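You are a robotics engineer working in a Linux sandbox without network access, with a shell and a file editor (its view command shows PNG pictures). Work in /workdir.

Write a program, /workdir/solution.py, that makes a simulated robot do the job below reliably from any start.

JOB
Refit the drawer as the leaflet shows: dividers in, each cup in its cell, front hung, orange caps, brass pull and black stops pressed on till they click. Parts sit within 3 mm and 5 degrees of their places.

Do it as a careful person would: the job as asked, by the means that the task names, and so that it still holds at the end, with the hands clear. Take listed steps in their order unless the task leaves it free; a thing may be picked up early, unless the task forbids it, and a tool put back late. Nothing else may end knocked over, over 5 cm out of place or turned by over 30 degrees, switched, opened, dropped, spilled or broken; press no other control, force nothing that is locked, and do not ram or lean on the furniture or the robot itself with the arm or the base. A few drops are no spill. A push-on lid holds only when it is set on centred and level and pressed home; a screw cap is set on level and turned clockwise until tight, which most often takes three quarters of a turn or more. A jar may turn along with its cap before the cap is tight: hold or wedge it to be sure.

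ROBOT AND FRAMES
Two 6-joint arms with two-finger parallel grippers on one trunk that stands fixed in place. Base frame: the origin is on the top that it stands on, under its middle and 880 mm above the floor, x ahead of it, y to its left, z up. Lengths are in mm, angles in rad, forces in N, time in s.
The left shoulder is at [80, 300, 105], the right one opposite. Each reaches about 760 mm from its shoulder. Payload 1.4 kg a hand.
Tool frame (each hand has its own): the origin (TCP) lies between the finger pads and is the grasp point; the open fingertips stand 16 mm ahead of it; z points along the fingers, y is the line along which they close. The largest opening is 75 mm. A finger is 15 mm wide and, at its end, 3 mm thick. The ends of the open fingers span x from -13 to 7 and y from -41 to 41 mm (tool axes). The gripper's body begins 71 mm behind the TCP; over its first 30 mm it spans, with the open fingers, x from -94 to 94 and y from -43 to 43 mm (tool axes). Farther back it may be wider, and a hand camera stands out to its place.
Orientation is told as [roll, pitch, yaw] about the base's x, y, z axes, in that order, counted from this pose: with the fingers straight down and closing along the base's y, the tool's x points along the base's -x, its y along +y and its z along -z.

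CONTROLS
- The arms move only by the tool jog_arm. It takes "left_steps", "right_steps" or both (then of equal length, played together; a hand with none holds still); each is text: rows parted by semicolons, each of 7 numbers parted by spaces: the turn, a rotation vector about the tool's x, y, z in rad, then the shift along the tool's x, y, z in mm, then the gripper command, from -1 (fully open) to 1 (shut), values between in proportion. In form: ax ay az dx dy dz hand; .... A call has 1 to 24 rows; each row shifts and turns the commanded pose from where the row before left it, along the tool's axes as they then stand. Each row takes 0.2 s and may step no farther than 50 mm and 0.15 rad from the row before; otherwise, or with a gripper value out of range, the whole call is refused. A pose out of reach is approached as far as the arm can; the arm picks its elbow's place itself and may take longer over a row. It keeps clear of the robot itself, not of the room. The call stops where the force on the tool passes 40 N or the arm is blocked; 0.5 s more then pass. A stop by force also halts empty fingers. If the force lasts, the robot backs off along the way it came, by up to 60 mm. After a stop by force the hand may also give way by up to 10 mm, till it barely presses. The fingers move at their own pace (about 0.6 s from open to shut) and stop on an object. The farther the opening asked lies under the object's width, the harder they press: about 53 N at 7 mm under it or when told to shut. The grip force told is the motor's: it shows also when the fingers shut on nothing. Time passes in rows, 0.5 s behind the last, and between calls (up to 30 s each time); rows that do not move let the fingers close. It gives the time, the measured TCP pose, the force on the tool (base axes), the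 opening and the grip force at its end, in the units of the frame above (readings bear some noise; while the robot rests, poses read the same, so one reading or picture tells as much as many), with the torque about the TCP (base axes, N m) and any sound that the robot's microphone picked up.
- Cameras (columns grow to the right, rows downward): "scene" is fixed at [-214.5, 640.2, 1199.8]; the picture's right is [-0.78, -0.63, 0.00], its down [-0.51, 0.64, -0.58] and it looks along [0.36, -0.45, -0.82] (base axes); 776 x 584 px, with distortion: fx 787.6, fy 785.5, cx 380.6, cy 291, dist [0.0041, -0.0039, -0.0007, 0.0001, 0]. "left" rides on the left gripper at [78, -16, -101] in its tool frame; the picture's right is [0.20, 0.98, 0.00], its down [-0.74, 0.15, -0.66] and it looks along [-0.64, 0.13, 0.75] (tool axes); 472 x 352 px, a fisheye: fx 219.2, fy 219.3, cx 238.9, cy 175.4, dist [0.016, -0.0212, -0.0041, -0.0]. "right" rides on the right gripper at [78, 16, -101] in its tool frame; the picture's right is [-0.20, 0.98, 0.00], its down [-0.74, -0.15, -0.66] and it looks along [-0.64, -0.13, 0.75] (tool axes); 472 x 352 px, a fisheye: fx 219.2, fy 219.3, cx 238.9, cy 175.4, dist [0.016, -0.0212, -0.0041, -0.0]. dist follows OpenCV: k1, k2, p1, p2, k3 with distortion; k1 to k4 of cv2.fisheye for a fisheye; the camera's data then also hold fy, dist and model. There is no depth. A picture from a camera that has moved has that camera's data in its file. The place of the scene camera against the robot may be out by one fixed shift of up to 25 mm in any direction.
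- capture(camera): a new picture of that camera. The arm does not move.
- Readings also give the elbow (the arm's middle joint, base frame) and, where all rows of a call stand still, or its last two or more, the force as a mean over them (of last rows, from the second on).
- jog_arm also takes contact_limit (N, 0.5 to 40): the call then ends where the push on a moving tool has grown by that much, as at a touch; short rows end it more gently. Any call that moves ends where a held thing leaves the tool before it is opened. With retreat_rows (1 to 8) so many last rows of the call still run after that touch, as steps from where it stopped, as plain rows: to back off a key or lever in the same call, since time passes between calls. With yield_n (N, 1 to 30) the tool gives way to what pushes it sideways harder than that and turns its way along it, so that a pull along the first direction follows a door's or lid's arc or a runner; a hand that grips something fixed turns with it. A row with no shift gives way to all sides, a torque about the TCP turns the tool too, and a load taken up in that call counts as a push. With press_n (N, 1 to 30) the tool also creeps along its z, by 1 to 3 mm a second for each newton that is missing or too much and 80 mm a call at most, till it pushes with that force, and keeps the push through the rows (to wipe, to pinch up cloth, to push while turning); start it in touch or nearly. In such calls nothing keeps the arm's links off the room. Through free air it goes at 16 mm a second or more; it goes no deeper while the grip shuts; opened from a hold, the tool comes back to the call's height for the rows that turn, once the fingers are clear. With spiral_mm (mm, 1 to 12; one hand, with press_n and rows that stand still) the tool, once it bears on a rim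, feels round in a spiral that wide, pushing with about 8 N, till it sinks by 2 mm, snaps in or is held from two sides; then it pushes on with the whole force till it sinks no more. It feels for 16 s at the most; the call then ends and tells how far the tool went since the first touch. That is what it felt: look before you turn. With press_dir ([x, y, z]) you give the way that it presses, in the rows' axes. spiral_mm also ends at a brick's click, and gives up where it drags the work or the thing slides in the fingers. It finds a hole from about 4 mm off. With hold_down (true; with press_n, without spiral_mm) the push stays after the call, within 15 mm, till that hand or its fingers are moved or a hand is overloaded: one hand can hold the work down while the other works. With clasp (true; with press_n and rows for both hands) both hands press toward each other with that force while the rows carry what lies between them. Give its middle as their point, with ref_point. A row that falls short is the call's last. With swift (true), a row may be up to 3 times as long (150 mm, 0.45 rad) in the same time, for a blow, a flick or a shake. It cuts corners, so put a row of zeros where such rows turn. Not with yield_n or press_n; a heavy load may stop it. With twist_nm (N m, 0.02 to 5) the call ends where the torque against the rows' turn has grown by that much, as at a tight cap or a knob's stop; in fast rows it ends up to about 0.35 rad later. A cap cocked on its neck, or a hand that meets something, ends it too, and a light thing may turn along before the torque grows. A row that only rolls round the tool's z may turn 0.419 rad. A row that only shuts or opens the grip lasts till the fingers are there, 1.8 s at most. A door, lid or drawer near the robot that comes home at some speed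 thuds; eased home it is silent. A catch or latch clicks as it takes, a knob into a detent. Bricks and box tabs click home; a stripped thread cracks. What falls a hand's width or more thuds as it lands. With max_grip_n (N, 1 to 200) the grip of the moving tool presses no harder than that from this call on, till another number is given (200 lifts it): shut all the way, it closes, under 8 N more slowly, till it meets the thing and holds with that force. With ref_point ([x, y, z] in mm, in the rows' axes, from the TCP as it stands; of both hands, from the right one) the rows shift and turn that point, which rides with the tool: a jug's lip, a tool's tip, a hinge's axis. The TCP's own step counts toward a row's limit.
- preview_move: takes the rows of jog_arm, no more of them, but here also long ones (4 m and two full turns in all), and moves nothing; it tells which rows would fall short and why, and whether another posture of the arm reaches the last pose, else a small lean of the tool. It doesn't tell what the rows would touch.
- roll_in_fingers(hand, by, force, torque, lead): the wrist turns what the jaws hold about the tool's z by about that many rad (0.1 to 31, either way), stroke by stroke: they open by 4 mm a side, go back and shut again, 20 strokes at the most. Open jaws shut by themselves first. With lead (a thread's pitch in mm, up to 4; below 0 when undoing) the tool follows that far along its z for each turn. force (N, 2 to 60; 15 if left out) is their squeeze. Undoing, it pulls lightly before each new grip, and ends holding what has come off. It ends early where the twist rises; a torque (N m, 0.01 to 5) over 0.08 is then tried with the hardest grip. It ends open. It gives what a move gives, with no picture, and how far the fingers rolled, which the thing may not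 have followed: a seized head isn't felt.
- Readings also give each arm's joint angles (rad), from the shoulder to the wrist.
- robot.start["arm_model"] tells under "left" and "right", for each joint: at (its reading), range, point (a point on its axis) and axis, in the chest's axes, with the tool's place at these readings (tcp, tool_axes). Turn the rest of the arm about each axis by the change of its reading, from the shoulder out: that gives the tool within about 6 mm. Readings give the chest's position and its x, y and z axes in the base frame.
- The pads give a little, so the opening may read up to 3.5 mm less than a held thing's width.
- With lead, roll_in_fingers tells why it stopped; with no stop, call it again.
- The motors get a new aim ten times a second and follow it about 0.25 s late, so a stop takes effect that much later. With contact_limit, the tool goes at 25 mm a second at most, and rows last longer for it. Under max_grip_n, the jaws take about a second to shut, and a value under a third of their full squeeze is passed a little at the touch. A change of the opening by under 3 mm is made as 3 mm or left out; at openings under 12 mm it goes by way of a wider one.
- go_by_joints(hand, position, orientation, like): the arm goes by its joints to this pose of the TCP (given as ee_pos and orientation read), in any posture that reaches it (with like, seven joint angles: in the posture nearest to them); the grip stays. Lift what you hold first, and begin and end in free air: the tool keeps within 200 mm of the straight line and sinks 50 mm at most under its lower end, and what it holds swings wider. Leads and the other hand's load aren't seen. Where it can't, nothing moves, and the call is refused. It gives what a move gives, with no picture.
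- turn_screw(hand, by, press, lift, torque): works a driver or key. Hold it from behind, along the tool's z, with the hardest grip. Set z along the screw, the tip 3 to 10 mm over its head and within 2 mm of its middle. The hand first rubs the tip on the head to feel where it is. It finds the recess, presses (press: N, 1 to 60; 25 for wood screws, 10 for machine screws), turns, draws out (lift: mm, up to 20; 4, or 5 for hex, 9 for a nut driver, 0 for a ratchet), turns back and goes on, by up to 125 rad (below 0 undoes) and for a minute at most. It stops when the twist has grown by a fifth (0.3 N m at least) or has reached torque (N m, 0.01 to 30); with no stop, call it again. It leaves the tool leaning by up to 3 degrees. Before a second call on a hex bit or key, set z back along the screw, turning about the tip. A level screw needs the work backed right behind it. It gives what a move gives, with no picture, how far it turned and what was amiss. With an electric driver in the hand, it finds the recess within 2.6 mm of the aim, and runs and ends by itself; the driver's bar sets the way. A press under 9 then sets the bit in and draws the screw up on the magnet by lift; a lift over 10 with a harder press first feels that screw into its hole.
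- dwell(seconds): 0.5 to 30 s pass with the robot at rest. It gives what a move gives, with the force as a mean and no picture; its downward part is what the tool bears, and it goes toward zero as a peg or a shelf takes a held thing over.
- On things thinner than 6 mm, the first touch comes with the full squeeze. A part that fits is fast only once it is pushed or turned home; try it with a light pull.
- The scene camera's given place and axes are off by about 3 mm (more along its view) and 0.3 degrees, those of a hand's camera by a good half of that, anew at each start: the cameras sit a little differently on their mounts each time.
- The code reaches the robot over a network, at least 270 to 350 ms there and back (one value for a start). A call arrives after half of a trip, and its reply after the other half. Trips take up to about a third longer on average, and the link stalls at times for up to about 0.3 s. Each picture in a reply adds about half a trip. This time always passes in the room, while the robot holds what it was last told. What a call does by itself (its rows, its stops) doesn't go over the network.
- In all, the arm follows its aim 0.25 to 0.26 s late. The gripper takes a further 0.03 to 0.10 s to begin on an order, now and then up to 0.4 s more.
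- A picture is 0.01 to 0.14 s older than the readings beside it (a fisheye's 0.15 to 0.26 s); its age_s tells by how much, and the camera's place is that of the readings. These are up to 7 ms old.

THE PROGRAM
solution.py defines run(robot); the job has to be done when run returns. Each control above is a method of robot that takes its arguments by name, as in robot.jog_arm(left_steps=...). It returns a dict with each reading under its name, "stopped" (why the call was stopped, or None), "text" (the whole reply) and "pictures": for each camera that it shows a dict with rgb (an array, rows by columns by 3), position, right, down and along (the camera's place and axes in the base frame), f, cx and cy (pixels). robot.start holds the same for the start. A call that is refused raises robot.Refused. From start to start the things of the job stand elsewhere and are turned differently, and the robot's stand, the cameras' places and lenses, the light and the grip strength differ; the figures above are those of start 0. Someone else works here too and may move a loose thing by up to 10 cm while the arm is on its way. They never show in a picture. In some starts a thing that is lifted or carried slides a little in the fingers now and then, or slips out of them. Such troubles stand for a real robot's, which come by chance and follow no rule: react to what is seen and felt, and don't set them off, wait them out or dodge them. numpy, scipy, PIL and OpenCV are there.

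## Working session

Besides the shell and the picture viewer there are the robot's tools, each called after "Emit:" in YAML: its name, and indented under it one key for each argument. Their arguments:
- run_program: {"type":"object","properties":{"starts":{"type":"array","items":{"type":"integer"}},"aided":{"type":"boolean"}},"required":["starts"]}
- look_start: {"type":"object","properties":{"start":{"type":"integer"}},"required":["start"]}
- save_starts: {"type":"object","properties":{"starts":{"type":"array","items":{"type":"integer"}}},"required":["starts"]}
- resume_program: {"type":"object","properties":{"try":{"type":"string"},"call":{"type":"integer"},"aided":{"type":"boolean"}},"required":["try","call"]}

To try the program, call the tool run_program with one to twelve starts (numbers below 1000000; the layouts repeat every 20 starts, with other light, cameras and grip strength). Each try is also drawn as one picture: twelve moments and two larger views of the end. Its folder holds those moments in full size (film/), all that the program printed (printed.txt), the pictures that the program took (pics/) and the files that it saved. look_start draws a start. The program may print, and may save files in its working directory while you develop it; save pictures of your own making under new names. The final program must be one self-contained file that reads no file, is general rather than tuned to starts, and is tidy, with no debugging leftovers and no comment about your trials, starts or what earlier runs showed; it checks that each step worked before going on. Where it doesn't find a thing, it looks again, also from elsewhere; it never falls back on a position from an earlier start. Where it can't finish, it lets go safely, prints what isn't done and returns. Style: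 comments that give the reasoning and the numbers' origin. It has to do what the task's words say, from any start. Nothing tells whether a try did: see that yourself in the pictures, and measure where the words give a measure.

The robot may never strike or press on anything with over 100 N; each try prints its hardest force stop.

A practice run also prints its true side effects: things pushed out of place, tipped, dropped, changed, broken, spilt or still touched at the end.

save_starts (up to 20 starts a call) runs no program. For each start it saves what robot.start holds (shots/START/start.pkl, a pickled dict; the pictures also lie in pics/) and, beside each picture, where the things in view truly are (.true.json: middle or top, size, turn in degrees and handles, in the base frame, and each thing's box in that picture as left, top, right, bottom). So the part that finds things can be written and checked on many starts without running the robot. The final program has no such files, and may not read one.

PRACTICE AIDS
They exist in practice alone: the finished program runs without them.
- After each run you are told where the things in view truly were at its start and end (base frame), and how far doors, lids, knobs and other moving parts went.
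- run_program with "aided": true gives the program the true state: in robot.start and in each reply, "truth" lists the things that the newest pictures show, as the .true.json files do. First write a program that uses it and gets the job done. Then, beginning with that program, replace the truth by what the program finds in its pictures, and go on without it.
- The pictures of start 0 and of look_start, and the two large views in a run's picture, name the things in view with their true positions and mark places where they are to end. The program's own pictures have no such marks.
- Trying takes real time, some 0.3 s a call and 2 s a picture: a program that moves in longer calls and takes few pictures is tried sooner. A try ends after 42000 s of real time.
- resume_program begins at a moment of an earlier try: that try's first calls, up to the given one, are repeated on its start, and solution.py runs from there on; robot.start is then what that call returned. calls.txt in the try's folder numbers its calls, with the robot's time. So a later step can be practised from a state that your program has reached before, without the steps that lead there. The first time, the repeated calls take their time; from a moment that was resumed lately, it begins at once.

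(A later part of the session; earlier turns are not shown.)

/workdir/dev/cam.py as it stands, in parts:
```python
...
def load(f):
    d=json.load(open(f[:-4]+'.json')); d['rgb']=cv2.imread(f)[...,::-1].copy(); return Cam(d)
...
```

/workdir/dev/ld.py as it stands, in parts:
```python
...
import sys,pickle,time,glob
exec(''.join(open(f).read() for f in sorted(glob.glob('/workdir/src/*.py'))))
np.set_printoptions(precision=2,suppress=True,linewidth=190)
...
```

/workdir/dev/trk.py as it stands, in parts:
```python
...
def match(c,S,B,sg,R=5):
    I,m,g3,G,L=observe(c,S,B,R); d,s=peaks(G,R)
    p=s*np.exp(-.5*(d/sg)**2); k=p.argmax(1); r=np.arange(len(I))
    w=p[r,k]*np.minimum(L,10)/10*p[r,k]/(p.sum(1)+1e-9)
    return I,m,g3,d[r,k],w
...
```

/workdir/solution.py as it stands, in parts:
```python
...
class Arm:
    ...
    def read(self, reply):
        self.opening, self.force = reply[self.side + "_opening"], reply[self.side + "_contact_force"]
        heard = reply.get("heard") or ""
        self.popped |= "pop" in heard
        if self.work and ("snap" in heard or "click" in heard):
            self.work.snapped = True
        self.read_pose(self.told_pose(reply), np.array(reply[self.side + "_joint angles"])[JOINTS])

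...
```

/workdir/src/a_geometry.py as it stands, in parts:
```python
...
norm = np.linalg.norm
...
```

```bash
cd /workdir && cat src/c_vision.py; grep -c "SINK False" runs/033_*/out.txt runs/029_*/out.txt
```

```text
# ---------------------------------------------------------------- pictures

def camera_pose(picture):
    pose = frame(picture["position"])
    u, _, vt = np.linalg.svd(np.array([picture["right"], picture["down"], picture["along"]]).T)
    pose[:3, :3] = u @ vt
    return pose


class Lens:
    """A hand camera's fisheye."""

    def __init__(self, picture):
        self.focal = np.array([picture["f"], picture["fy"]])
        self.centre = np.array([picture["cx"], picture["cy"]])
        self.dist = np.r_[np.asarray(picture["dist"])[::-1], 1]
        self.shape = picture["rgb"].shape[:2]

    def project(self, points):
        off_axis = norm(points[..., :2], axis=-1) + 1e-9
        angle = np.arctan2(off_axis, points[..., 2])
        bounded = np.minimum(angle, 1.2)            # the polynomial folds back farther out
        scale = angle * np.polyval(self.dist, bounded ** 2) / off_axis
        return points[..., :2] * scale[..., None] * self.focal + self.centre

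    def mask(self, hand, mount):
        """The pixels that show the room: inside the image circle and beside the own hand."""
        covered = np.zeros(self.shape, np.uint8)
        weights = np.linspace(0, 1, 5)[:, None, None, None]
        for corners in carry(inv(mount), hand.corners):
            filled = (corners[:, None] * weights + corners[None] * (1 - weights)).reshape(-1, 3)
            cv2.fillConvexPoly(covered, cv2.convexHull(self.project(filled).astype(np.int32)), 1)
        free = np.zeros(self.shape, np.uint8)
        cv2.circle(free, tuple(int(v) for v in self.centre), 228, 1, -1)
        free[:2] = free[-2:] = free[:, :2] = free[:, -2:] = 0
        return (free > 0) & (cv2.dilate(covered, np.ones((5, 5), np.uint8)) == 0)


class View:
    """A camera at a pose in the kit's frame, with or without a picture."""

    def __init__(self, lens, pose, mask, rgb=None):
        self.lens, self.pose, self.mask = lens, pose, mask
        if rgb is not None:
            # Logarithms make a contrast the same in light and shade; colour counts double,
            # since shadows change it little.
            self.logs = np.log(rgb.astype(np.float32) + 12)
            self.tones = 2 * self.logs - self.logs.mean(2, keepdims=True)

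    def pixels(self, points):
        return self.lens.project((points - self.pose[:3, 3]) @ self.pose[:3, :3])

    def shows(self, points, solids):
        """Which points are in the picture with nothing in front of them."""
        column, row = np.rint(self.pixels(points)).astype(int).T
        seen = self.mask[row.clip(0, self.mask.shape[0] - 1), column.clip(0, self.mask.shape[1] - 1)]
        seen[seen] = ~hidden(points[seen], self.pose[:3, 3], solids)
        return seen

    def colours(self, points, solids):
        """For the points that it shows, as logarithms: red and blue over green, and brightness."""
        column, row = np.rint(self.pixels(points[self.shows(points, solids)])).astype(int).T
        return self.logs[row, column] @ np.array([(1, -1, 0), (0, -1, 1), (1 / 3, 1 / 3, 1 / 3)]).T

    def detail(self, points):
        """How well it shows level edges at these points: best from 150 mm or less, straight above."""
        rays = self.pose[:3, 3] - points
        distance = norm(rays, axis=-1)
        return np.minimum(150 / distance, 1) * np.maximum(rays[..., 2], 0) / distance

    def visible_edges(self, things, solids):
        edges = np.concatenate([thing.edges(self.pose[:3, 3]) for thing in things])
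        for share in (0.15, 0.85):
            edges = edges[self.shows(edges[:, 0] * share + edges[:, 1] * (1 - share), solids)]
        return edges[norm(self.pixels(edges[:, 0]) - self.pixels(edges[:, 1]), axis=1) > 2]

    def slopes(self, edges, centre):
        """Per edge piece: pixels that it moves sideways for each mm and rad of a motion about
        centre, its normal in the picture, and a weight that grows with its length there."""
        along = self.pixels(edges[:, 1]) - self.pixels(edges[:, 0])
        length = norm(along, axis=1) + 1e-9
        normal = along[:, ::-1] * (-1, 1) / length[:, None]
        middle = edges.mean(1)
        moves = self.pixels(middle[:, None] + 0.01 * np.eye(3)) - self.pixels(middle)[:, None]
        slope = (moves * normal[:, None]).sum(2) / 0.01
        return np.hstack([slope, np.cross(middle - centre, slope)]), normal, np.minimum(length / 12, 1)

    def contrasts(self, edges, normal, reach, step):
        """Per edge piece: the contrast across it at offsets from -reach to reach pixels."""
        shares = np.linspace(0.12, 0.88, 7)[:, None]
        spots = self.pixels(edges[:, :1] * (1 - shares) + edges[:, 1:] * shares)
        offsets = np.arange(-reach - 1, reach + 1.01, step)
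        grid = (spots[:, :, None] + offsets[:, None] * normal[:, None, None]).astype(np.float32)
        if not len(edges):
            return np.zeros((0, len(offsets) - round(2 / step)))
        tones = cv2.remap(self.tones, grid.reshape(-1, len(offsets), 2), None, cv2.INTER_CUBIC,
                          borderMode=cv2.BORDER_REPLICATE).reshape(*grid.shape[:3], 3).mean(1)
        span = round(2 / step)
        return norm(tones[:, span:] - tones[:, :-span], axis=2) / np.sqrt(3)


PIXEL_NOISE = 0.5       # how well one edge piece is located, in pixels


def probe(sights, move, centre, reach, step):
    """Slopes, weights and contrasts of the edges of all sights (view, edges) after a motion."""
    found = []
    for view, edges in sights:
        edges = carry(move, edges)
        slopes, normal, weight = view.slopes(edges, centre)
        found.append((slopes, weight, view.contrasts(edges, normal, reach, step)))
    return [np.concatenate(column) for column in zip(*found)]


def rough_fit(sights, centre, spread):
    """Search the motions that the covariance spread allows, from blurred to sharp contrasts."""
    root = np.linalg.cholesky(spread)
    slopes = np.concatenate([view.slopes(edges, centre)[0] for view, edges in sights]) @ root
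    blur = np.percentile(norm(slopes, axis=1), 80)
    reach = int(np.clip(3 * blur + 10, 12, 45))
    _, weight, contrast = probe(sights, np.eye(4), centre, reach, 1.0)
    contrast = contrast / (contrast + 0.15)         # a faint edge counts nearly like a strong one
    slopes, rows = slopes.astype(np.float32), np.arange(len(slopes)) * (2 * reach + 1)
    tries, scatter = RNG.normal(size=(3000, 6)).astype(np.float32), 0.5
    for width in np.geomspace(np.clip(blur / 3, 1, 3), 0.7, 7):
        ridge = gaussian_filter1d(contrast, width, axis=1)
        ridge = (ridge - uniform_filter1d(ridge, 21, axis=1)) * weight[:, None] * width
        ridge[:, [0, -1]] = 0
        offsets = (tries @ slopes.T + (reach + 0.5)).astype(np.int32).clip(0, 2 * reach)
        score = ridge.ravel()[rows + offsets].sum(1) - 0.15 * (tries ** 2).sum(1)
        best = tries[np.argsort(-score)[:80]]
        noise = RNG.normal(size=(1600, 6)) * RNG.uniform(0.1, 1, (1600, 1)) * scatter
        tries = np.concatenate([best, np.repeat(best, 20, 0) + noise]).astype(np.float32)
        scatter *= 0.62
    return root @ best[0]


def register(sights, centre, spread):
    """Find the motion about centre that lays the edges on those in the pictures.

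    Gives the motion (shift and turn), the information that the pictures hold about it, and for
    each edge piece how surely it has found a partner, and the most that this could be.
    """
    count = sum(len(edges) for _, edges in sights)
    if count < 4:
        return np.zeros(6), np.zeros((6, 6)), np.zeros(count), np.zeros(count)
    step = rough_fit(sights, centre, spread)
    for widths in ((1.5, 1.2, 1.0), (0.8, 0.6, 0.6, 0.6)):
        slopes, weight, contrast = probe(sights, motion(step, centre), centre + step[:3], 5, 0.5)
        before, here, after = contrast[:, :-2], contrast[:, 1:-1], contrast[:, 2:]
        peak = (here > before) & (here >= after) & (here > 0.03)
        shift = 0.5 * (before - after) / np.minimum(before - 2 * here + after, -1e-9)
        place = (np.arange(1, contrast.shape[1] - 1) + np.where(peak, shift, 0)) * 0.5 - 5
        strength = np.where(peak, here / (here + 0.12), 0)
        rows, more = np.arange(len(slopes)), np.zeros(6)
        for width in widths:
            odds = strength * np.exp(-0.5 * ((place - (slopes @ more)[:, None]) / width) ** 2)
            partner = odds.argmax(1)
            trust = weight * odds[rows, partner] ** 2 / (odds.sum(1) + 1e-9)
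            information = slopes.T @ (slopes * trust[:, None]) / PIXEL_NOISE ** 2
            pull = slopes.T @ (trust * place[rows, partner]) / PIXEL_NOISE ** 2
            more = np.linalg.solve(information + inv(spread), pull - inv(spread) @ step)
        step = gap(frame(centre), frame(centre + step[:3] + more[:3], more[3:]) @ frame(turn=step[3:]))
    return step, information, trust, weight


def spread_of(shifts, turns, axes=np.eye(3)):
    """The covariance of a pose with these standard errors along and about the given axes."""
    both = np.kron(np.eye(2), axes)
    return both @ np.diag(np.r_[shifts, turns] ** 2) @ both.T



CELL = 1.5      # mm per cell of a map
MAP = np.stack(np.meshgrid(np.arange(384) * CELL - 280, np.arange(640) * CELL - 480, indexing="ij"), -1)


def edge_map(views, height):
    """The edges that the views show on a level plane; only those at that height add up.

    An edge is a complex number with twice its normal's angle, so that its sign doesn't matter.
    """
    points, total, weights = np.dstack([MAP, np.full(MAP.shape[:2], height)]), 0, 0.5
    for view in views:
        pixels = view.pixels(points).astype(np.float32)
        tones = cv2.GaussianBlur(cv2.remap(view.tones, pixels, None, cv2.INTER_LINEAR), (0, 0), 0.7)
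        along_x, along_y = np.gradient(tones, axis=(0, 1))
        edges = ((along_x + 1j * along_y) ** 2).mean(2)
        weight = view.detail(points) * cv2.remap(view.mask.astype(np.uint8), pixels, None, cv2.INTER_NEAREST)
        total, weights = total + weight * edges / (np.abs(edges) + 0.05 ** 2), weights + weight
    return total / weights


def matches(edges, outline, yaws, count):
    """The likeliest places (x, y, yaw) of an outline of level edge pieces on a map, with scores."""
    spectrum = fft2(edges.astype(np.complex64))
    best, turns = np.full(edges.shape, -np.inf), np.zeros(edges.shape)
    shares = np.linspace(0.05, 0.95, 10)[:, None, None]
    for yaw in yaws:
        turned = carry(upright(0, 0, 0, yaw), outline)
        along = (turned[:, 1] - turned[:, 0]) @ (1, 1j, 0)
        cells = np.rint((turned[:, 0] * shares + turned[:, 1] * (1 - shares)) / CELL).astype(int)
        stamp = np.zeros(edges.shape, np.complex64)
        np.add.at(stamp, (cells[..., 0], cells[..., 1]), np.tile(-along ** 2 / np.abs(along), (10, 1)))
        score = ifft2(spectrum * fft2(stamp).conj()).real / (10 * np.abs(along).sum())
        turns[score > best], best = yaw, np.maximum(score, best)
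    peaks = np.argwhere(best == maximum_filter(best, 9))
    peaks = peaks[np.argsort(-best[tuple(peaks.T)])[:count]]
    return [(*MAP[i, j], turns[i, j], best[i, j]) for i, j in peaks]


def colour_at(points, views, solids):
    """The middling colour that the views show at some points."""
    samples = np.vstack([np.zeros((0, 3))] + [view.colours(points, solids) for view in views])
    return np.median(samples, 0) if len(samples) else np.full(3, np.nan)
runs/033_start100/out.txt:2
runs/033_start101/out.txt:1
runs/033_start102/out.txt:2
runs/033_start103/out.txt:0
runs/033_start104/out.txt:7
runs/033_start105/out.txt:4
runs/033_start106/out.txt:6
runs/033_start107/out.txt:7
runs/033_start112/out.txt:1
runs/033_start127/out.txt:3
runs/033_start98/out.txt:5
runs/033_start99/out.txt:2
runs/029_start86/out.txt:1
runs/029_start87/out.txt:1
runs/029_start88/out.txt:67
runs/029_start89/out.txt:0
runs/029_start90/out.txt:0
runs/029_start91/out.txt:11
runs/029_start92/out.txt:0
runs/029_start93/out.txt:0
runs/029_start94/out.txt:1
runs/029_start95/out.txt:3
runs/029_start96/out.txt:1
runs/029_start97/out.txt:4
```

```bash
cd /workdir && cat mk.py; wc -l dev/wrap.py; ls src; head -40 solution.py | cut -c1-130; awk 'length>115 {print FILENAME": "FNR": "length}' src/*.py; python3 - <<'E'
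import re,glob,collections
src=''.join(open(f).read() for f in sorted(glob.glob('/workdir/src/*.py')))
words=collections.Counter(re.findall(r'[A-Za-z_][A-Za-z_0-9]*',re.sub(r'#.*','',src)))
names=set(re.findall(r'def (\w+)',src))|set(re.findall(r'\b([A-Z][A-Z_]+)\b',src))|set(re.findall(r'self\.(\w+)',src))
print([n for n in names if words[n]<2])
E
python3 -m pyflakes --version; python3 -m pylint --version
```

```text
# mk.py final | mk.py dev STEPS [resume_run step] [-v] [-xFILE]
import sys,glob,pickle,zlib,base64
a=[x for x in sys.argv[1:] if not x.startswith('-')]
src=''.join(open(f).read() for f in sorted(glob.glob('src/*.py')))
if a[0]=='dev':
    res=''
    if len(a)>2:
        st=pickle.load(open(glob.glob('runs/%s*/log.pkl'%a[2])[0],'rb'))['states'][int(a[3])]; print('resume at call',pickle.loads(st)['n']); res=base64.b64encode(zlib.compress(st)).decode()
    src+=open('dev/wrap.py').read()+'\nSTEPS=%s\nVERBOSE=%s\nRESUME=%r\n'%(a[1],'-v' in sys.argv,res)
    for x in sys.argv:
        if x.startswith('-x'): src+=open(x[2:]).read()
compile(src,'s','exec'); open('solution.py','w').write(src)
96 dev/wrap.py
a_geometry.py
b_kit.py
c_vision.py
d_arm.py
e_bench.py
f_skills.py
g_job.py
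import itertools

import cv2
import numpy as np
from scipy.fft import fft2, ifft2
from scipy.ndimage import gaussian_filter1d, maximum_filter, uniform_filter1d
from scipy.spatial.transform import Rotation

inv = np.linalg.inv
norm = np.linalg.norm
RNG = np.random.default_rng(0)
SIDES = (-1, 1)


class Setback(Exception):
    """A step did not work; the caller may look again and try anew."""


# ---------------------------------------------------------------- poses
# Poses are 4 x 4 matrices, and most helpers also take stacks of them.

def frame(shift=(0, 0, 0), turn=(0, 0, 0)):
    """The pose with this shift and this rotation vector."""
    shift, turn = np.broadcast_arrays(np.asarray(shift, float), np.asarray(turn, float))
    pose = np.zeros(shift.shape[:-1] + (4, 4))
    rotation = Rotation.from_rotvec(turn.reshape(-1, 3).copy())
    pose[..., :3, :3] = rotation.as_matrix().reshape(shift.shape + (3,))
    pose[..., :3, 3] = shift
    pose[..., 3, 3] = 1
    return pose


def upright(x, y, z, yaw=0.0):
    return frame((x, y, z), (0, 0, yaw))


def yaw_of(pose):
    return np.arctan2(pose[1, 0], pose[0, 0])


src/b_kit.py: 245: 118
src/e_bench.py: 185: 119
src/e_bench.py: 187: 116
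src/f_skills.py: 134: 116
src/f_skills.py: 141: 121
src/f_skills.py: 142: 116
['INTER_LINEAR', 'BORDER_REPLICATE', 'BASE', 'INTER_CUBIC', 'INTER_NEAREST']
python3.13: No module named pyflakes
python3.13: No module named pylint
```

```bash
cd /workdir && cat dev/wrap.py | head -150; for s in 98 99 100 101 102 103 105 106 107 112; do echo == $s; grep -E "SINK False|PICK" runs/033_start$s/out.txt | awk '/PICK/{p=$0} /SINK/{print p " | " $0}' | cut -c1-130; done
```

```text
# ======================================================== development only
import pickle, time, traceback, functools, base64, zlib
np.set_printoptions(precision=2, suppress=True, linewidth=200)
LOG = []; DEV = dict(n=0, clock=0.0, job=None, depth=0)
OUT = open('out.txt', 'w')
def say(*a): print('[%d %.0fs]' % (DEV['n'], DEV['clock']) + ' ' * DEV['depth'], *a, file=OUT, flush=True)
class Spy:
    def __init__(s, robot): s.r = robot; s.start = robot.start; s.Refused = robot.Refused
    def __getattr__(s, name):
        f = getattr(s.r, name)
        def g(**kw):
            DEV['n'] += 1
            try: r = f(**kw)
            except s.r.Refused as e: say('REFUSED', name, e); raise
            DEV['clock'] = r.get('clock', DEV['clock'])
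            extra = [l for l in r['text'].split('\n') if not l.startswith(('clock', 'left_', 'right_', 'chest', 'left joints', 'right joints', 'truth', 'every row', 'stops so far'))]
            if name != 'capture' and (extra or r.get('stopped')): say('  <%s>' % name, r.get('stopped'), ' | '.join(extra)[:400])
            if name == 'capture':
                DEV['pic'] = r['pictures'][kw['camera']]; DEV['truth'] = r.get('truth')
            LOG.append(dict(k=name, n=DEV['n'], kw={k: v for k, v in kw.items() if 'steps' not in k}, side=[k for k in kw if 'steps' in k], r={k: v for k, v in r.items() if k not in ('pictures', 'text')}))
            return r
        return g
def snapshot(job):
    return dict(parts=[(p.pose.copy(), p.known, p.found, p.placed) for p in job.parts], hands=[(a.hand.pose.copy(), a.hand_opening) for a in (job.left, job.right)], nfixed=len(job.fixed))
def hook(cls, name, after=None, before=None):
    if not hasattr(cls, name): return
    f = getattr(cls, name)
    @functools.wraps(f)
    def g(self, *a, **k):
        pre = before(self, *a, **k) if before else None
        DEV['depth'] += 1
        try: out = f(self, *a, **k)
        finally: DEV['depth'] -= 1
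        if after: after(self, out, pre, *a, **k)
        return out
    setattr(cls, name, g)
MM = np.array([1, 1, 1, 1e3, 1e3, 1e3])
def showp(T): return '%s %s' % (np.round(T[:3, 3] + (297, 0, 0), 1), np.round(np.degrees(Rotation.from_matrix(T[:3, :3]).as_euler('xyz')), 1))
def a_locate(s, out, pre, *a): DEV.setdefault('fits', []).append(round(float(out[0]), 2)); DEV['info'] = out[2]
def a_look(s, view, pre, arm):
    say('look', arm.side[0], DEV['fits'][:3], len(DEV['fits']), 'innov', gap(pre, view.pose) * MM); DEV['fits'] = []
    view.n = DEV['n']
    LOG.append(dict(k='look', n=DEV['n'], side=arm.side, pose=view.pose.copy(), info=DEV['info'], located=view.located, angles=arm.angles, motors=arm.motors, command=arm.command, state=arm.state.copy(), load=arm.load and arm.load.name, world=snapshot(s),
                    pic={k: v for k, v in DEV['pic'].items() if k != 'rgb'}, png=cv2.imencode('.jpg', DEV['pic']['rgb'], [1, 97, cv2.IMWRITE_JPEG_SAMPLING_FACTOR, cv2.IMWRITE_JPEG_SAMPLING_FACTOR_444])[1]))
def a_measure(s, fit, pre, part, views, spread, word='measure'):
    if DEV.get('quiet'): return
    say(word, part.name, len(views), 'fit %.2f' % fit, 'moved', gap(pre, part.pose) * MM, 'at', showp(part.pose))
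    LOG.append(dict(k='measure', n=DEV['n'], part=s.parts.index(part), before=pre, after=part.pose.copy(), spread=spread, views=[v.n for v in views], fit=fit, world=snapshot(s)))
def a_follow(s, out, pre, path, speed, settle=3, push=0, free=True):
    LOG.append(dict(k='follow', n=DEV['n'], side=s.side, q0=pre[0], c0=pre[1], aim=np.array(path[-1]), q1=s.angles, m1=s.motors, c1=s.command, speed=speed, settle=settle, free=free, load=s.load and s.load.name))
    if VERBOSE or not free: say('follow', s.side[0], 'push %g' % np.max(push), 'err', np.round((s.angles - path[-1]) * 1e3).astype(int), 'xyz', np.round(gap(s.tool(path[-1]), s.tool()) * MM, 1), 'z %.1f' % (s.load or s.hand).pose[2, 3], 'Fz %.0f' % s.force[2])
hook(Bench, 'locate', a_locate); hook(Bench, 'look', a_look, lambda s, arm: arm.camera())
hook(Bench, 'measure', a_measure, lambda s, part, *a: part.pose.copy())
hook(Arm, 'follow', a_follow, lambda s, *a, **k: (s.angles, s.command))
hook(Arm, 'set_opening', lambda s, o, p, w, **k: say('opening', s.side[0], w, '->', s.opening))
hook(Bench, 'route', lambda s, o, p, arm, goal: say('route', arm.side[0], 'to', showp(arm.tool(goal) @ DOWN), 'ok' if o is not None else 'NONE'))
hook(Fitter, 'choose_move', lambda s, o, p, part, *a: say('grip', o[0].side, part.name, 'pick', showp(part.pose @ o[1].taking @ DOWN), 'w', o[1].width, 'place', showp(o[2] @ o[1].pose @ DOWN), 'final' if o[3] else 'RELAY'))
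hook(Bench, 'detect', lambda s, o, p, tw, *v: say('DETECT', tw[0].name, *[showp(t.pose) if t.found else None for t in tw]), lambda s, *a: DEV.update(quiet=True))
hook(Bench, 'detect', lambda *a: DEV.update(quiet=False))
def b_search(s, part, *a, **k): q = DEV.get('quiet'); DEV['quiet'] = True; return q, part.pose.copy()
def a_search(s, fit, pre, part, views, spread, *a):
    DEV['quiet'] = pre[0]; a_measure(s, fit, pre[1], part, views, spread, 'search')
hook(Bench, 'search', a_search, b_search)
hook(Job, 'read_plan', lambda s, *a: say('PLAN', {k: tuple(v.tolist()) for k, v in s.plan.items()}))
hook(Job, 'find', None, lambda s, p: say('FIND', p.name))
hook(Bench, 'headroom', lambda s, o, p, arm, tool, least: o > least and say('headroom', least, '->', o))
hook(Fitter, 'note', None, lambda s, e: say('SETBACK', e))
hook(Fitter, 'lower', lambda s, o, p, arm, goal, *a, **k: say('SINK', o, 'offset', offset(arm.load, goal).mean(0), offset(arm.load, goal)[:, 2]))
hook(Fitter, 'seated', lambda s, o, p, part, goal: say('CHECK', 'yes' if o else 'NOT'))
for _n in ('insert', 'pick', 'align', 'release', 'stir', 'press', 'find', 'set_down'): hook(Fitter, _n, None, (lambda n: lambda s, *a, **k: say(n.upper(), *[x.name for x in a if isinstance(x, Part)]))(_n))
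ARM_KEYS = ('state', 'spread', 'motors', 'play', 'leads', 'lead_spread', 'tie', 'ties', 'command', 'synced', 'asked_opening', 'seen_at', 'home', 'mount', 'rest', 'points', 'axes', 'screws', 'rest_tool', 'limits')
def save_state(job): return dict(arms=[{k: getattr(a, k) for k in ARM_KEYS} for a in (job.left, job.right)], parts=[(p.pose, p.known, p.found, p.placed, p.holders.pose if p.holders in job.fixed else None) for p in job.parts], plan=getattr(job, 'plan', None), n=DEV['n'])
def load_state(job, st):
    for a, d in zip((job.left, job.right), st['arms']):
        a.__dict__.update(d); a.hand_opening = None; a.read(job.left.robot.start)
    for p, d in zip(job.parts, st['parts']):
        p.pose, p.known, p.found, p.placed, h = d
        if h is not None: p.holders.pose = h; job.fixed.append(p.holders)
    job.plan = st['plan']
    DEV['n'] = st['n']
def run(robot):
    t0 = time.time(); states = {}
    try:
        job = DEV['job'] = Job(Spy(robot)); LOG.append(dict(k='start', n=0, r=robot.start))
        if RESUME: load_state(job, pickle.loads(zlib.decompress(base64.b64decode(RESUME))))
        for i, step in enumerate(job.steps()):
            if i not in STEPS: continue
            states[i] = pickle.dumps(save_state(job)); say('=== STEP', i, 'real %.0f' % (time.time() - t0)); job.persist(*step)
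            states[i + 1] = pickle.dumps(save_state(job))
        if i in STEPS: job.finish()
    except Exception:
        say(traceback.format_exc()); print('step', i, traceback.format_exc().strip().split('\n')[-1][:200])
    say('END real %.0f' % (time.time() - t0))
    pickle.dump(dict(log=LOG, states=states), open('log.pkl', 'wb'))
== 98
[922 1476s] PICK black stop | [940 1523s]  SINK False offset [-0.06  0.2   7.63] [7.63 7.63]
[922 1476s] PICK black stop | [948 1539s]  SINK False offset [0.23 0.79 7.68] [7.68 7.68]
[1043 1696s] PICK black stop | [1065 1751s]  SINK False offset [-0.29  1.08  7.28] [7.28 7.28]
[1043 1696s] PICK black stop | [1073 1767s]  SINK False offset [-0.44  0.9   7.38] [7.38 7.38]
[1043 1696s] PICK black stop | [1087 1794s]  SINK False offset [0.15 0.06 7.8 ] [7.8 7.8]
== 99
[927 1546s] PICK black stop | [945 1601s]  SINK False offset [ 0.13 -1.53  9.45] [9.45 9.45]
[927 1546s] PICK black stop | [953 1617s]  SINK False offset [-0.58 -1.48  9.07] [9.07 9.07]
== 100
[417 806s] PICK white cup | [449 872s]  SINK False offset [-4.78  1.74 27.58] [27.81 28.37 26.78 27.34]
[836 1335s] PICK brass pull | [861 1440s]  SINK False offset [ 1.46 -0.34  5.86] [5.43 5.97 5.75 6.29]
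== 101
[986 1528s] PICK black stop | [1004 1574s]  SINK False offset [ 0.26 -1.06  8.8 ] [8.8 8.8]
== 102
[168 353s] PICK short divider | [203 421s]  SINK False offset [ 4.21  1.81 52.87] [50.05 50.05 55.7  55.69]
[929 1525s] PICK black stop | [949 1579s]  SINK False offset [0.45 0.68 9.85] [9.85 9.85]
== 103
== 105
[134 297s] PICK short divider | [166 360s]  SINK False offset [ 2.93  1.16 54.14] [51.89 51.93 56.35 56.4 ]
[1010 1643s] PICK black stop | [1030 1697s]  SINK False offset [0.36 0.62 7.75] [7.75 7.75]
[1010 1643s] PICK black stop | [1038 1713s]  SINK False offset [0.79 1.   7.99] [7.99 7.99]
[1133 1869s] PICK black stop | [1157 1929s]  SINK False offset [1.47 0.5  6.15] [6.15 6.15]
== 106
[821 1373s] PICK brass pull | [849 1489s]  SINK False offset [ 1.48 -0.96  6.43] [6.07 6.42 6.44 6.79]
[1054 1773s] PICK black stop | [1076 1845s]  SINK False offset [0.65 0.26 6.55] [6.55 6.55]
[1054 1773s] PICK black stop | [1084 1861s]  SINK False offset [-0.26  0.54  6.74] [6.74 6.74]
[1054 1773s] PICK black stop | [1092 1878s]  SINK False offset [-0.32  0.04  6.96] [6.96 6.96]
[1054 1773s] PICK black stop | [1100 1894s]  SINK False offset [1.2  0.21 7.2 ] [7.2 7.2]
[1054 1773s] PICK black stop | [1114 1922s]  SINK False offset [0.43 1.33 6.57] [6.57 6.57]
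== 107
[660 1203s] PICK orange cap | [682 1258s]  SINK False offset [-0.37  0.38  8.89] [8.89 8.89]
[901 1457s] PICK black stop | [922 1514s]  SINK False offset [ 1.06 -0.41  8.43] [8.43 8.43]
[901 1457s] PICK black stop | [930 1530s]  SINK False offset [ 0.34 -0.95  8.49] [8.49 8.49]
[1038 1698s] PICK black stop | [1058 1760s]  SINK False offset [0.22 0.88 7.34] [7.34 7.34]
[1038 1698s] PICK black stop | [1068 1779s]  SINK False offset [0.83 1.04 7.92] [7.92 7.92]
[1038 1698s] PICK black stop | [1080 1802s]  SINK False offset [0.74 1.06 7.62] [7.62 7.61]
[1038 1698s] PICK black stop | [1088 1819s]  SINK False offset [0.99 0.2  7.76] [7.76 7.76]
== 112
[1010 1657s] PICK black stop | [1028 1706s]  SINK False offset [-0.64 -0.22  6.59] [6.59 6.59]
```

```bash
cd /workdir && cat > dev/t27.py <<'E'
# truth of a plug at each SINK, against its goal
import sys,pickle,glob,re,numpy as np
for name,word,gx,gy in (('black stop','rubber',404.2,120),('orange cap','locking',210,126)):
  rows=[]
  for d in sorted(glob.glob('runs/033*')+glob.glob('runs/029*')):
    try: L=pickle.load(open(d+'/log.pkl','rb'))['log']
    except Exception: continue
    T={e['n']:e['r']['truth'] for e in L if 'r' in e and e['r'].get('truth') and e['k']=='capture'}
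    cur=None;k=0
    for l in open(d+'/out.txt'):
        if 'PICK' in l: cur=l.split('PICK')[1].strip(); k=0
        m=re.match(r'\[(\d+) .*SINK (\w+) offset \[(.*?)\]',l)
        if m and cur==name:
            n=max(x for x in T if x<=int(m[1])); c=[np.array(t['centre']) for t in T[n] if word in t['name'] and t['centre'][2]>94.5+4*(gx<300)-0]
            c=[x for x in c if abs(x[0]-gx)<10]
            if c:
                x=max(c,key=lambda x:x[2]); rows.append((np.sign(x[1]),k,m[2]=='True',x[0]-gx,x[1]-gy*np.sign(x[1]),x[2],*map(float,m[3].split())))
            k+=1
  R=np.array(rows)
  for s in (-1,1):
    for ok in (0,1):
        r=R[(R[:,0]==s)&(R[:,2]==ok)&(R[:,1]<2)]
        if len(r): print(name,s,'ok' if ok else 'miss',len(r),'true',r[:,3:6].mean(0).round(2),r[:,3:6].std(0).round(2),'est',r[:,6:].mean(0).round(2))
  print(R[R[:,2]==0][:,[0,1,3,4,5,6,7,8]].round(1)[:30].tolist())
E
python3 dev/t27.py
```

```text
black stop -1 miss 19 true [  1.48  -0.11 102.  ] [0.73 0.97 0.  ] est [ 0.66 -0.02  8.58]
black stop -1 ok 6 true [-3.000e-02 -1.700e-01  9.683e+01] [0.37 0.37 2.11] est [-0.49  0.14  0.24]
black stop 1 miss 11 true [  0.35   2.18 102.  ] [0.66 0.83 0.  ] est [0.7  0.56 7.08]
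black stop 1 ok 12 true [-0.37  0.5  98.5 ] [0.37 0.76 2.14] est [-0.1  -0.01  0.32]
[[-1.0, 0.0, 1.8, 0.0, 102.0, 1.2, -0.2, 8.9], [-1.0, 0.0, 3.8, 1.0, 102.0, 2.2, 0.3, 8.4], [-1.0, 1.0, 1.8, 0.0, 102.0, 1.4, 0.0, 8.8], [-1.0, 2.0, 1.8, 1.0, 102.0, 1.0, -0.3, 8.4], [1.0, 0.0, -0.2, 3.0, 102.0, 0.6, 0.9, 6.4], [1.0, 1.0, 0.8, 2.0, 102.0, 1.7, -0.3, 6.6], [1.0, 2.0, -1.2, 4.0, 102.0, 0.8, 0.5, 5.7], [1.0, 3.0, 0.8, 2.0, 102.0, 2.2, 0.5, 6.6], [1.0, 4.0, 1.8, 2.0, 102.0, 1.6, 1.6, 6.4], [1.0, 5.0, 1.8, 4.0, 102.0, 1.2, 0.9, 6.0], [-1.0, 0.0, 1.8, 1.0, 102.0, 1.4, 0.3, 9.5], [-1.0, 0.0, 1.8, 1.0, 102.0, 0.9, 0.5, 8.8], [-1.0, 1.0, 1.8, 0.0, 102.0, 1.1, 0.1, 8.6], [-1.0, 2.0, 2.8, 2.0, 102.0, 1.1, 0.3, 8.9], [-1.0, 0.0, 1.8, 1.0, 102.0, 1.6, 0.4, 9.2], [-1.0, 1.0, 0.8, 0.0, 102.0, 0.2, 0.5, 9.2], [1.0, 0.0, 1.8, 0.0, 102.0, 2.0, -0.2, 7.6], [-1.0, 0.0, 0.8, -1.0, 102.0, 0.3, -1.1, 8.8], [-1.0, 0.0, 0.8, 2.0, 102.0, 0.4, 0.7, 9.8], [1.0, 0.0, 0.8, 2.0, 102.0, 1.1, 0.6, 8.0], [-1.0, 0.0, 1.8, -1.0, 102.0, 0.4, 0.6, 7.8], [-1.0, 1.0, 0.8, 0.0, 102.0, 0.8, 1.0, 8.0], [1.0, 0.0, 0.8, 3.0, 102.0, 1.5, 0.5, 6.2], [1.0, 0.0, 0.8, 3.0, 102.0, 0.6, 0.3, 6.6], [1.0, 1.0, -0.2, 3.0, 102.0, -0.3, 0.5, 6.7], [1.0, 2.0, 0.8, 2.0, 102.0, -0.3, 0.0, 7.0], [1.0, 3.0, 0.8, 3.0, 102.0, 1.2, 0.2, 7.2], [1.0, 4.0, -0.2, 2.0, 102.0, 0.4, 1.3, 6.6], [-1.0, 0.0, 1.8, -1.0, 102.0, 1.1, -0.4, 8.4], [-1.0, 1.0, 0.8, -1.0, 102.0, 0.3, -1.0, 8.5]]
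orange cap -1 ok 20 true [ 1.500e-01 -5.000e-02  1.005e+02] [0.36 0.22 1.16] est [0.56 0.06 1.58]
orange cap 1 miss 1 true [ -2.   1. 107.] [0. 0. 0.] est [-0.37  0.38  8.89]
orange cap 1 ok 20 true [-5.00e-02  0.00e+00  1.01e+02] [0.5  0.   1.79] est [0.6  0.11 1.42]
[[1.0, 0.0, -2.0, 1.0, 107.0, -0.4, 0.4, 8.9]]
```

```bash
cd /workdir && cat > dev/t28.py <<'E'
# measured pose of a held plug against the truth, split along / across the camera ray
import sys,pickle,glob,re,numpy as np
np.set_printoptions(precision=2,suppress=True,linewidth=200)
res={}
for d in sorted(glob.glob('runs/033*')+glob.glob('runs/029*')):
    try: L=pickle.load(open(d+'/log.pkl','rb'))['log']
    except Exception: continue
    T={e['n']:e['r']['truth'] for e in L if 'r' in e and e['r'].get('truth') and e['k']=='capture'}
    looks={e['n']:e for e in L if e['k']=='look'}
    seen={}
    for e in L:
        if e['k']=='measure' and e['part']>=12 and looks[e['views'][0]]['load']:
            lk=looks[e['views'][0]]; h=8 if e['part']<14 else 7
            c=e['after'][:3,3]+e['after'][:3,2]*h+(297,0,0)
            tt=[np.array(t['centre']) for t in T.get(lk['n'],[]) if ('locking' if e['part']<14 else 'rubber') in t['name']]
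            if not tt or c[2]<90: continue
            t=min(tt,key=lambda t:np.linalg.norm(t-c))
            if np.linalg.norm(t-c)>8: continue
            ray=e['after'][:3,3]-lk['pose'][:3,3]; ray/=np.linalg.norm(ray)
            k=seen[e['part']]=seen.get(e['part'],-1)+1
            stage='first' if k<2 else 'later'
            if e['part']>=14 and t[2]==102: stage='on stud'
            res.setdefault((e['part']>=14,lk['side'],stage),[]).append(np.r_[t-c,(t-c)@ray,ray,c[2]])
for k in sorted(res):
    r=np.array(res[k]); print(k,len(r),'true-est',r[:,:3].mean(0),r[:,:3].std(0),'along ray %.2f +- %.2f'%(r[:,3].mean(),r[:,3].std()),'ray',r[:,4:7].mean(0),r[:,4:7].std(0),'z %.1f'%r[:,7].mean())
E
python3 dev/t28.py; grep -h "grip .* black stop" runs/033_*/out.txt | cut -c13-150 | head -24
```

```text
(False, 'left', 'first') 40 true-est [-0.42 -0.24  0.36] [0.72 0.5  0.63] along ray -0.48 +- 0.79 ray [ 0.57 -0.24 -0.76] [0.11 0.14 0.07] z 126.0
(False, 'left', 'later') 28 true-est [-0.83 -0.02  0.32] [0.71 0.38 0.69] along ray -0.73 +- 0.87 ray [ 0.55 -0.28 -0.74] [0.15 0.19 0.08] z 103.9
(False, 'right', 'first') 40 true-est [0.08 0.07 0.06] [0.53 0.43 0.5 ] along ray 0.02 +- 0.57 ray [ 0.53  0.11 -0.83] [0.03 0.12 0.03] z 125.7
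(False, 'right', 'later') 24 true-est [-0.29 -0.02 -0.06] [0.42 0.31 0.52] along ray -0.09 +- 0.53 ray [ 0.53  0.08 -0.83] [0.03 0.14 0.02] z 102.5
(True, 'left', 'first') 34 true-est [-0.63  0.92  0.99] [0.72 0.7  0.72] along ray -1.53 +- 0.90 ray [ 0.45 -0.64 -0.6 ] [0.13 0.05 0.06] z 121.7
(True, 'left', 'later') 73 true-est [-0.66  0.94  1.03] [0.52 0.73 0.68] along ray -1.56 +- 0.93 ray [ 0.41 -0.65 -0.62] [0.15 0.06 0.05] z 106.9
(True, 'left', 'on stud') 25 true-est [-0.98  1.58  1.59] [0.52 0.63 0.55] along ray -2.46 +- 0.78 ray [ 0.4  -0.66 -0.61] [0.17 0.06 0.06] z 100.4
(True, 'right', 'first') 37 true-est [0.19 0.17 0.03] [0.67 0.75 0.82] along ray 0.12 +- 1.04 ray [ 0.32  0.63 -0.68] [0.18 0.07 0.06] z 121.4
(True, 'right', 'later') 54 true-est [ 0.12  0.32 -0.23] [0.6  0.7  0.86] along ray 0.38 +- 1.03 ray [ 0.29  0.63 -0.69] [0.18 0.07 0.06] z 103.8
(True, 'right', 'on stud') 22 true-est [0.37 0.08 0.25] [0.69 0.71 0.65] along ray -0.03 +- 0.86 ray [ 0.25  0.66 -0.69] [0.17 0.07 0.05] z 101.8
grip right black stop pick [ 246.7 -304.4   36. ] [  0.  -17.2 -30. ] w 18 place [ 402.6 -122.8  105.8] [  0.  -17.2  60. ] final
grip right black stop pick [ 192.9 -212.9   36.5] [  0.   0. -30.] w 18 place [ 73.6 116.1  20.5] [ -0.   -0.  136.9] RELAY
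 grip left black stop pick [ 71.5 117.1  20. ] [  0.  -17.2 -13.2] w 18 place [402.6 122.8 105.8] [  0.  -17.2 -60. ] final
grip right black stop pick [ 246.4 -304.2   36.5] [  0.1 -17.4 -30. ] w 18 place [ 402.6 -122.8  105.8] [  0.  -17.2  60. ] final
 grip right black stop pick [ 192.8 -212.8   36.5] [  0.  -0. -30.] w 18 place [ 80.1 104.   20.5] [  0.    0.  123.7] RELAY
 grip left black stop pick [ 77.4 106.7  19.7] [ -0.2 -17.  -56.4] w 18 place [402.6 122.8 105.8] [  0.  -17.2 -60. ] final
grip right black stop pick [ 246.7 -307.6   36. ] [  0.  -17.2  30. ] w 18 place [ 402.6 -122.8  105.8] [  0.  -17.2  60. ] final
grip right black stop pick [ 211.9 -208.9   36.5] [  0.   0. -60.] w 18 place [ 68.5 115.6  20.5] [ -0.   -0.  140.6] RELAY
 grip left black stop pick [ 65.2 118.8  20. ] [  0.  -17.2  -9.4] w 18 place [402.6 122.8 105.8] [  0.  -17.2 -60. ] final
grip right black stop pick [ 191.4 -211.9   36.4] [  0.   -8.6 -30. ] w 18 place [ 404.2 -121.6  106.2] [ 0.  -8.6 90. ] final
grip right black stop pick [ 256.4 -299.    36.8] [-0.  -0.1  0. ] w 18 place [ 93.1 114.9  20.5] [ -0.   -0.  107.7] RELAY
 grip left black stop pick [ 86.4 116.4  19.4] [  0.  -25.8 -12.5] w 18 place [401.8 124.1 105.2] [  0.  -25.8 -60. ] final
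 grip right black stop pick [ 246.7 -307.9   36.6] [ -0.1 -17.1  30.1] w 18 place [ 402.6 -122.8  105.8] [  0.  -17.2  60. ] final
 grip right black stop pick [ 193.2 -213.2   36.9] [  0.1   0.1 -30. ] w 18 place [ 72.8 108.7  20.5] [  0.   -0.  118.1] RELAY
 grip left black stop pick [ 67.  110.9  20. ] [  0.  -17.2 -31.8] w 18 place [402.6 122.8 105.8] [  0.  -17.2 -60. ] final
 grip right black stop pick [ 247.8 -307.2   36.4] [-0.  -8.6 30. ] w 18 place [ 404.2 -121.6  106.2] [ 0.  -8.6 90. ] final
 grip right black stop pick [ 192.5 -212.9   36.5] [  0.   0. -30.] w 18 place [ 91.2 114.1  20.5] [  0.   -0.  116.5] RELAY
 grip left black stop pick [ 89.5 114.7  19.4] [  0.  -25.8  -3.5] w 18 place [401.8 124.1 105.2] [  0.  -25.8 -60. ] final
grip right black stop pick [ 246.9 -307.9   36.1] [ -0.1 -17.5  30. ] w 18 place [ 402.6 -122.8  105.8] [  0.  -17.2  60. ] final
grip right black stop pick [ 181.4 -212.7   36. ] [ -0.   17.2 -60. ] w 18 place [  66.2 -118.5   20. ] [   0.    17.2 -171.1] RELAY
 grip left black stop pick [  66.5 -119.    19.2] [ -0.2 -17.3   8.9] w 18 place [404.2 123.3 105.8] [  0.  -17.2 -90. ] final
grip right black stop pick [ 246.7 -304.6   36. ] [  0.  -17.2 -30. ] w 18 place [ 404.2 -123.3  105.8] [  0.  -17.2  90. ] final
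grip right black stop pick [ 197.8 -203.3   36. ] [ -0.   17.2 -90. ] w 18 place [  83.  -118.3   20. ] [   0.    17.2 -159.2] RELAY
 grip left black stop pick [  88.8 -113.9   20. ] [ -0.  -17.2 -99.2] w 18 place [402.6 122.8 105.8] [  0.  -17.2 -60. ] final
```

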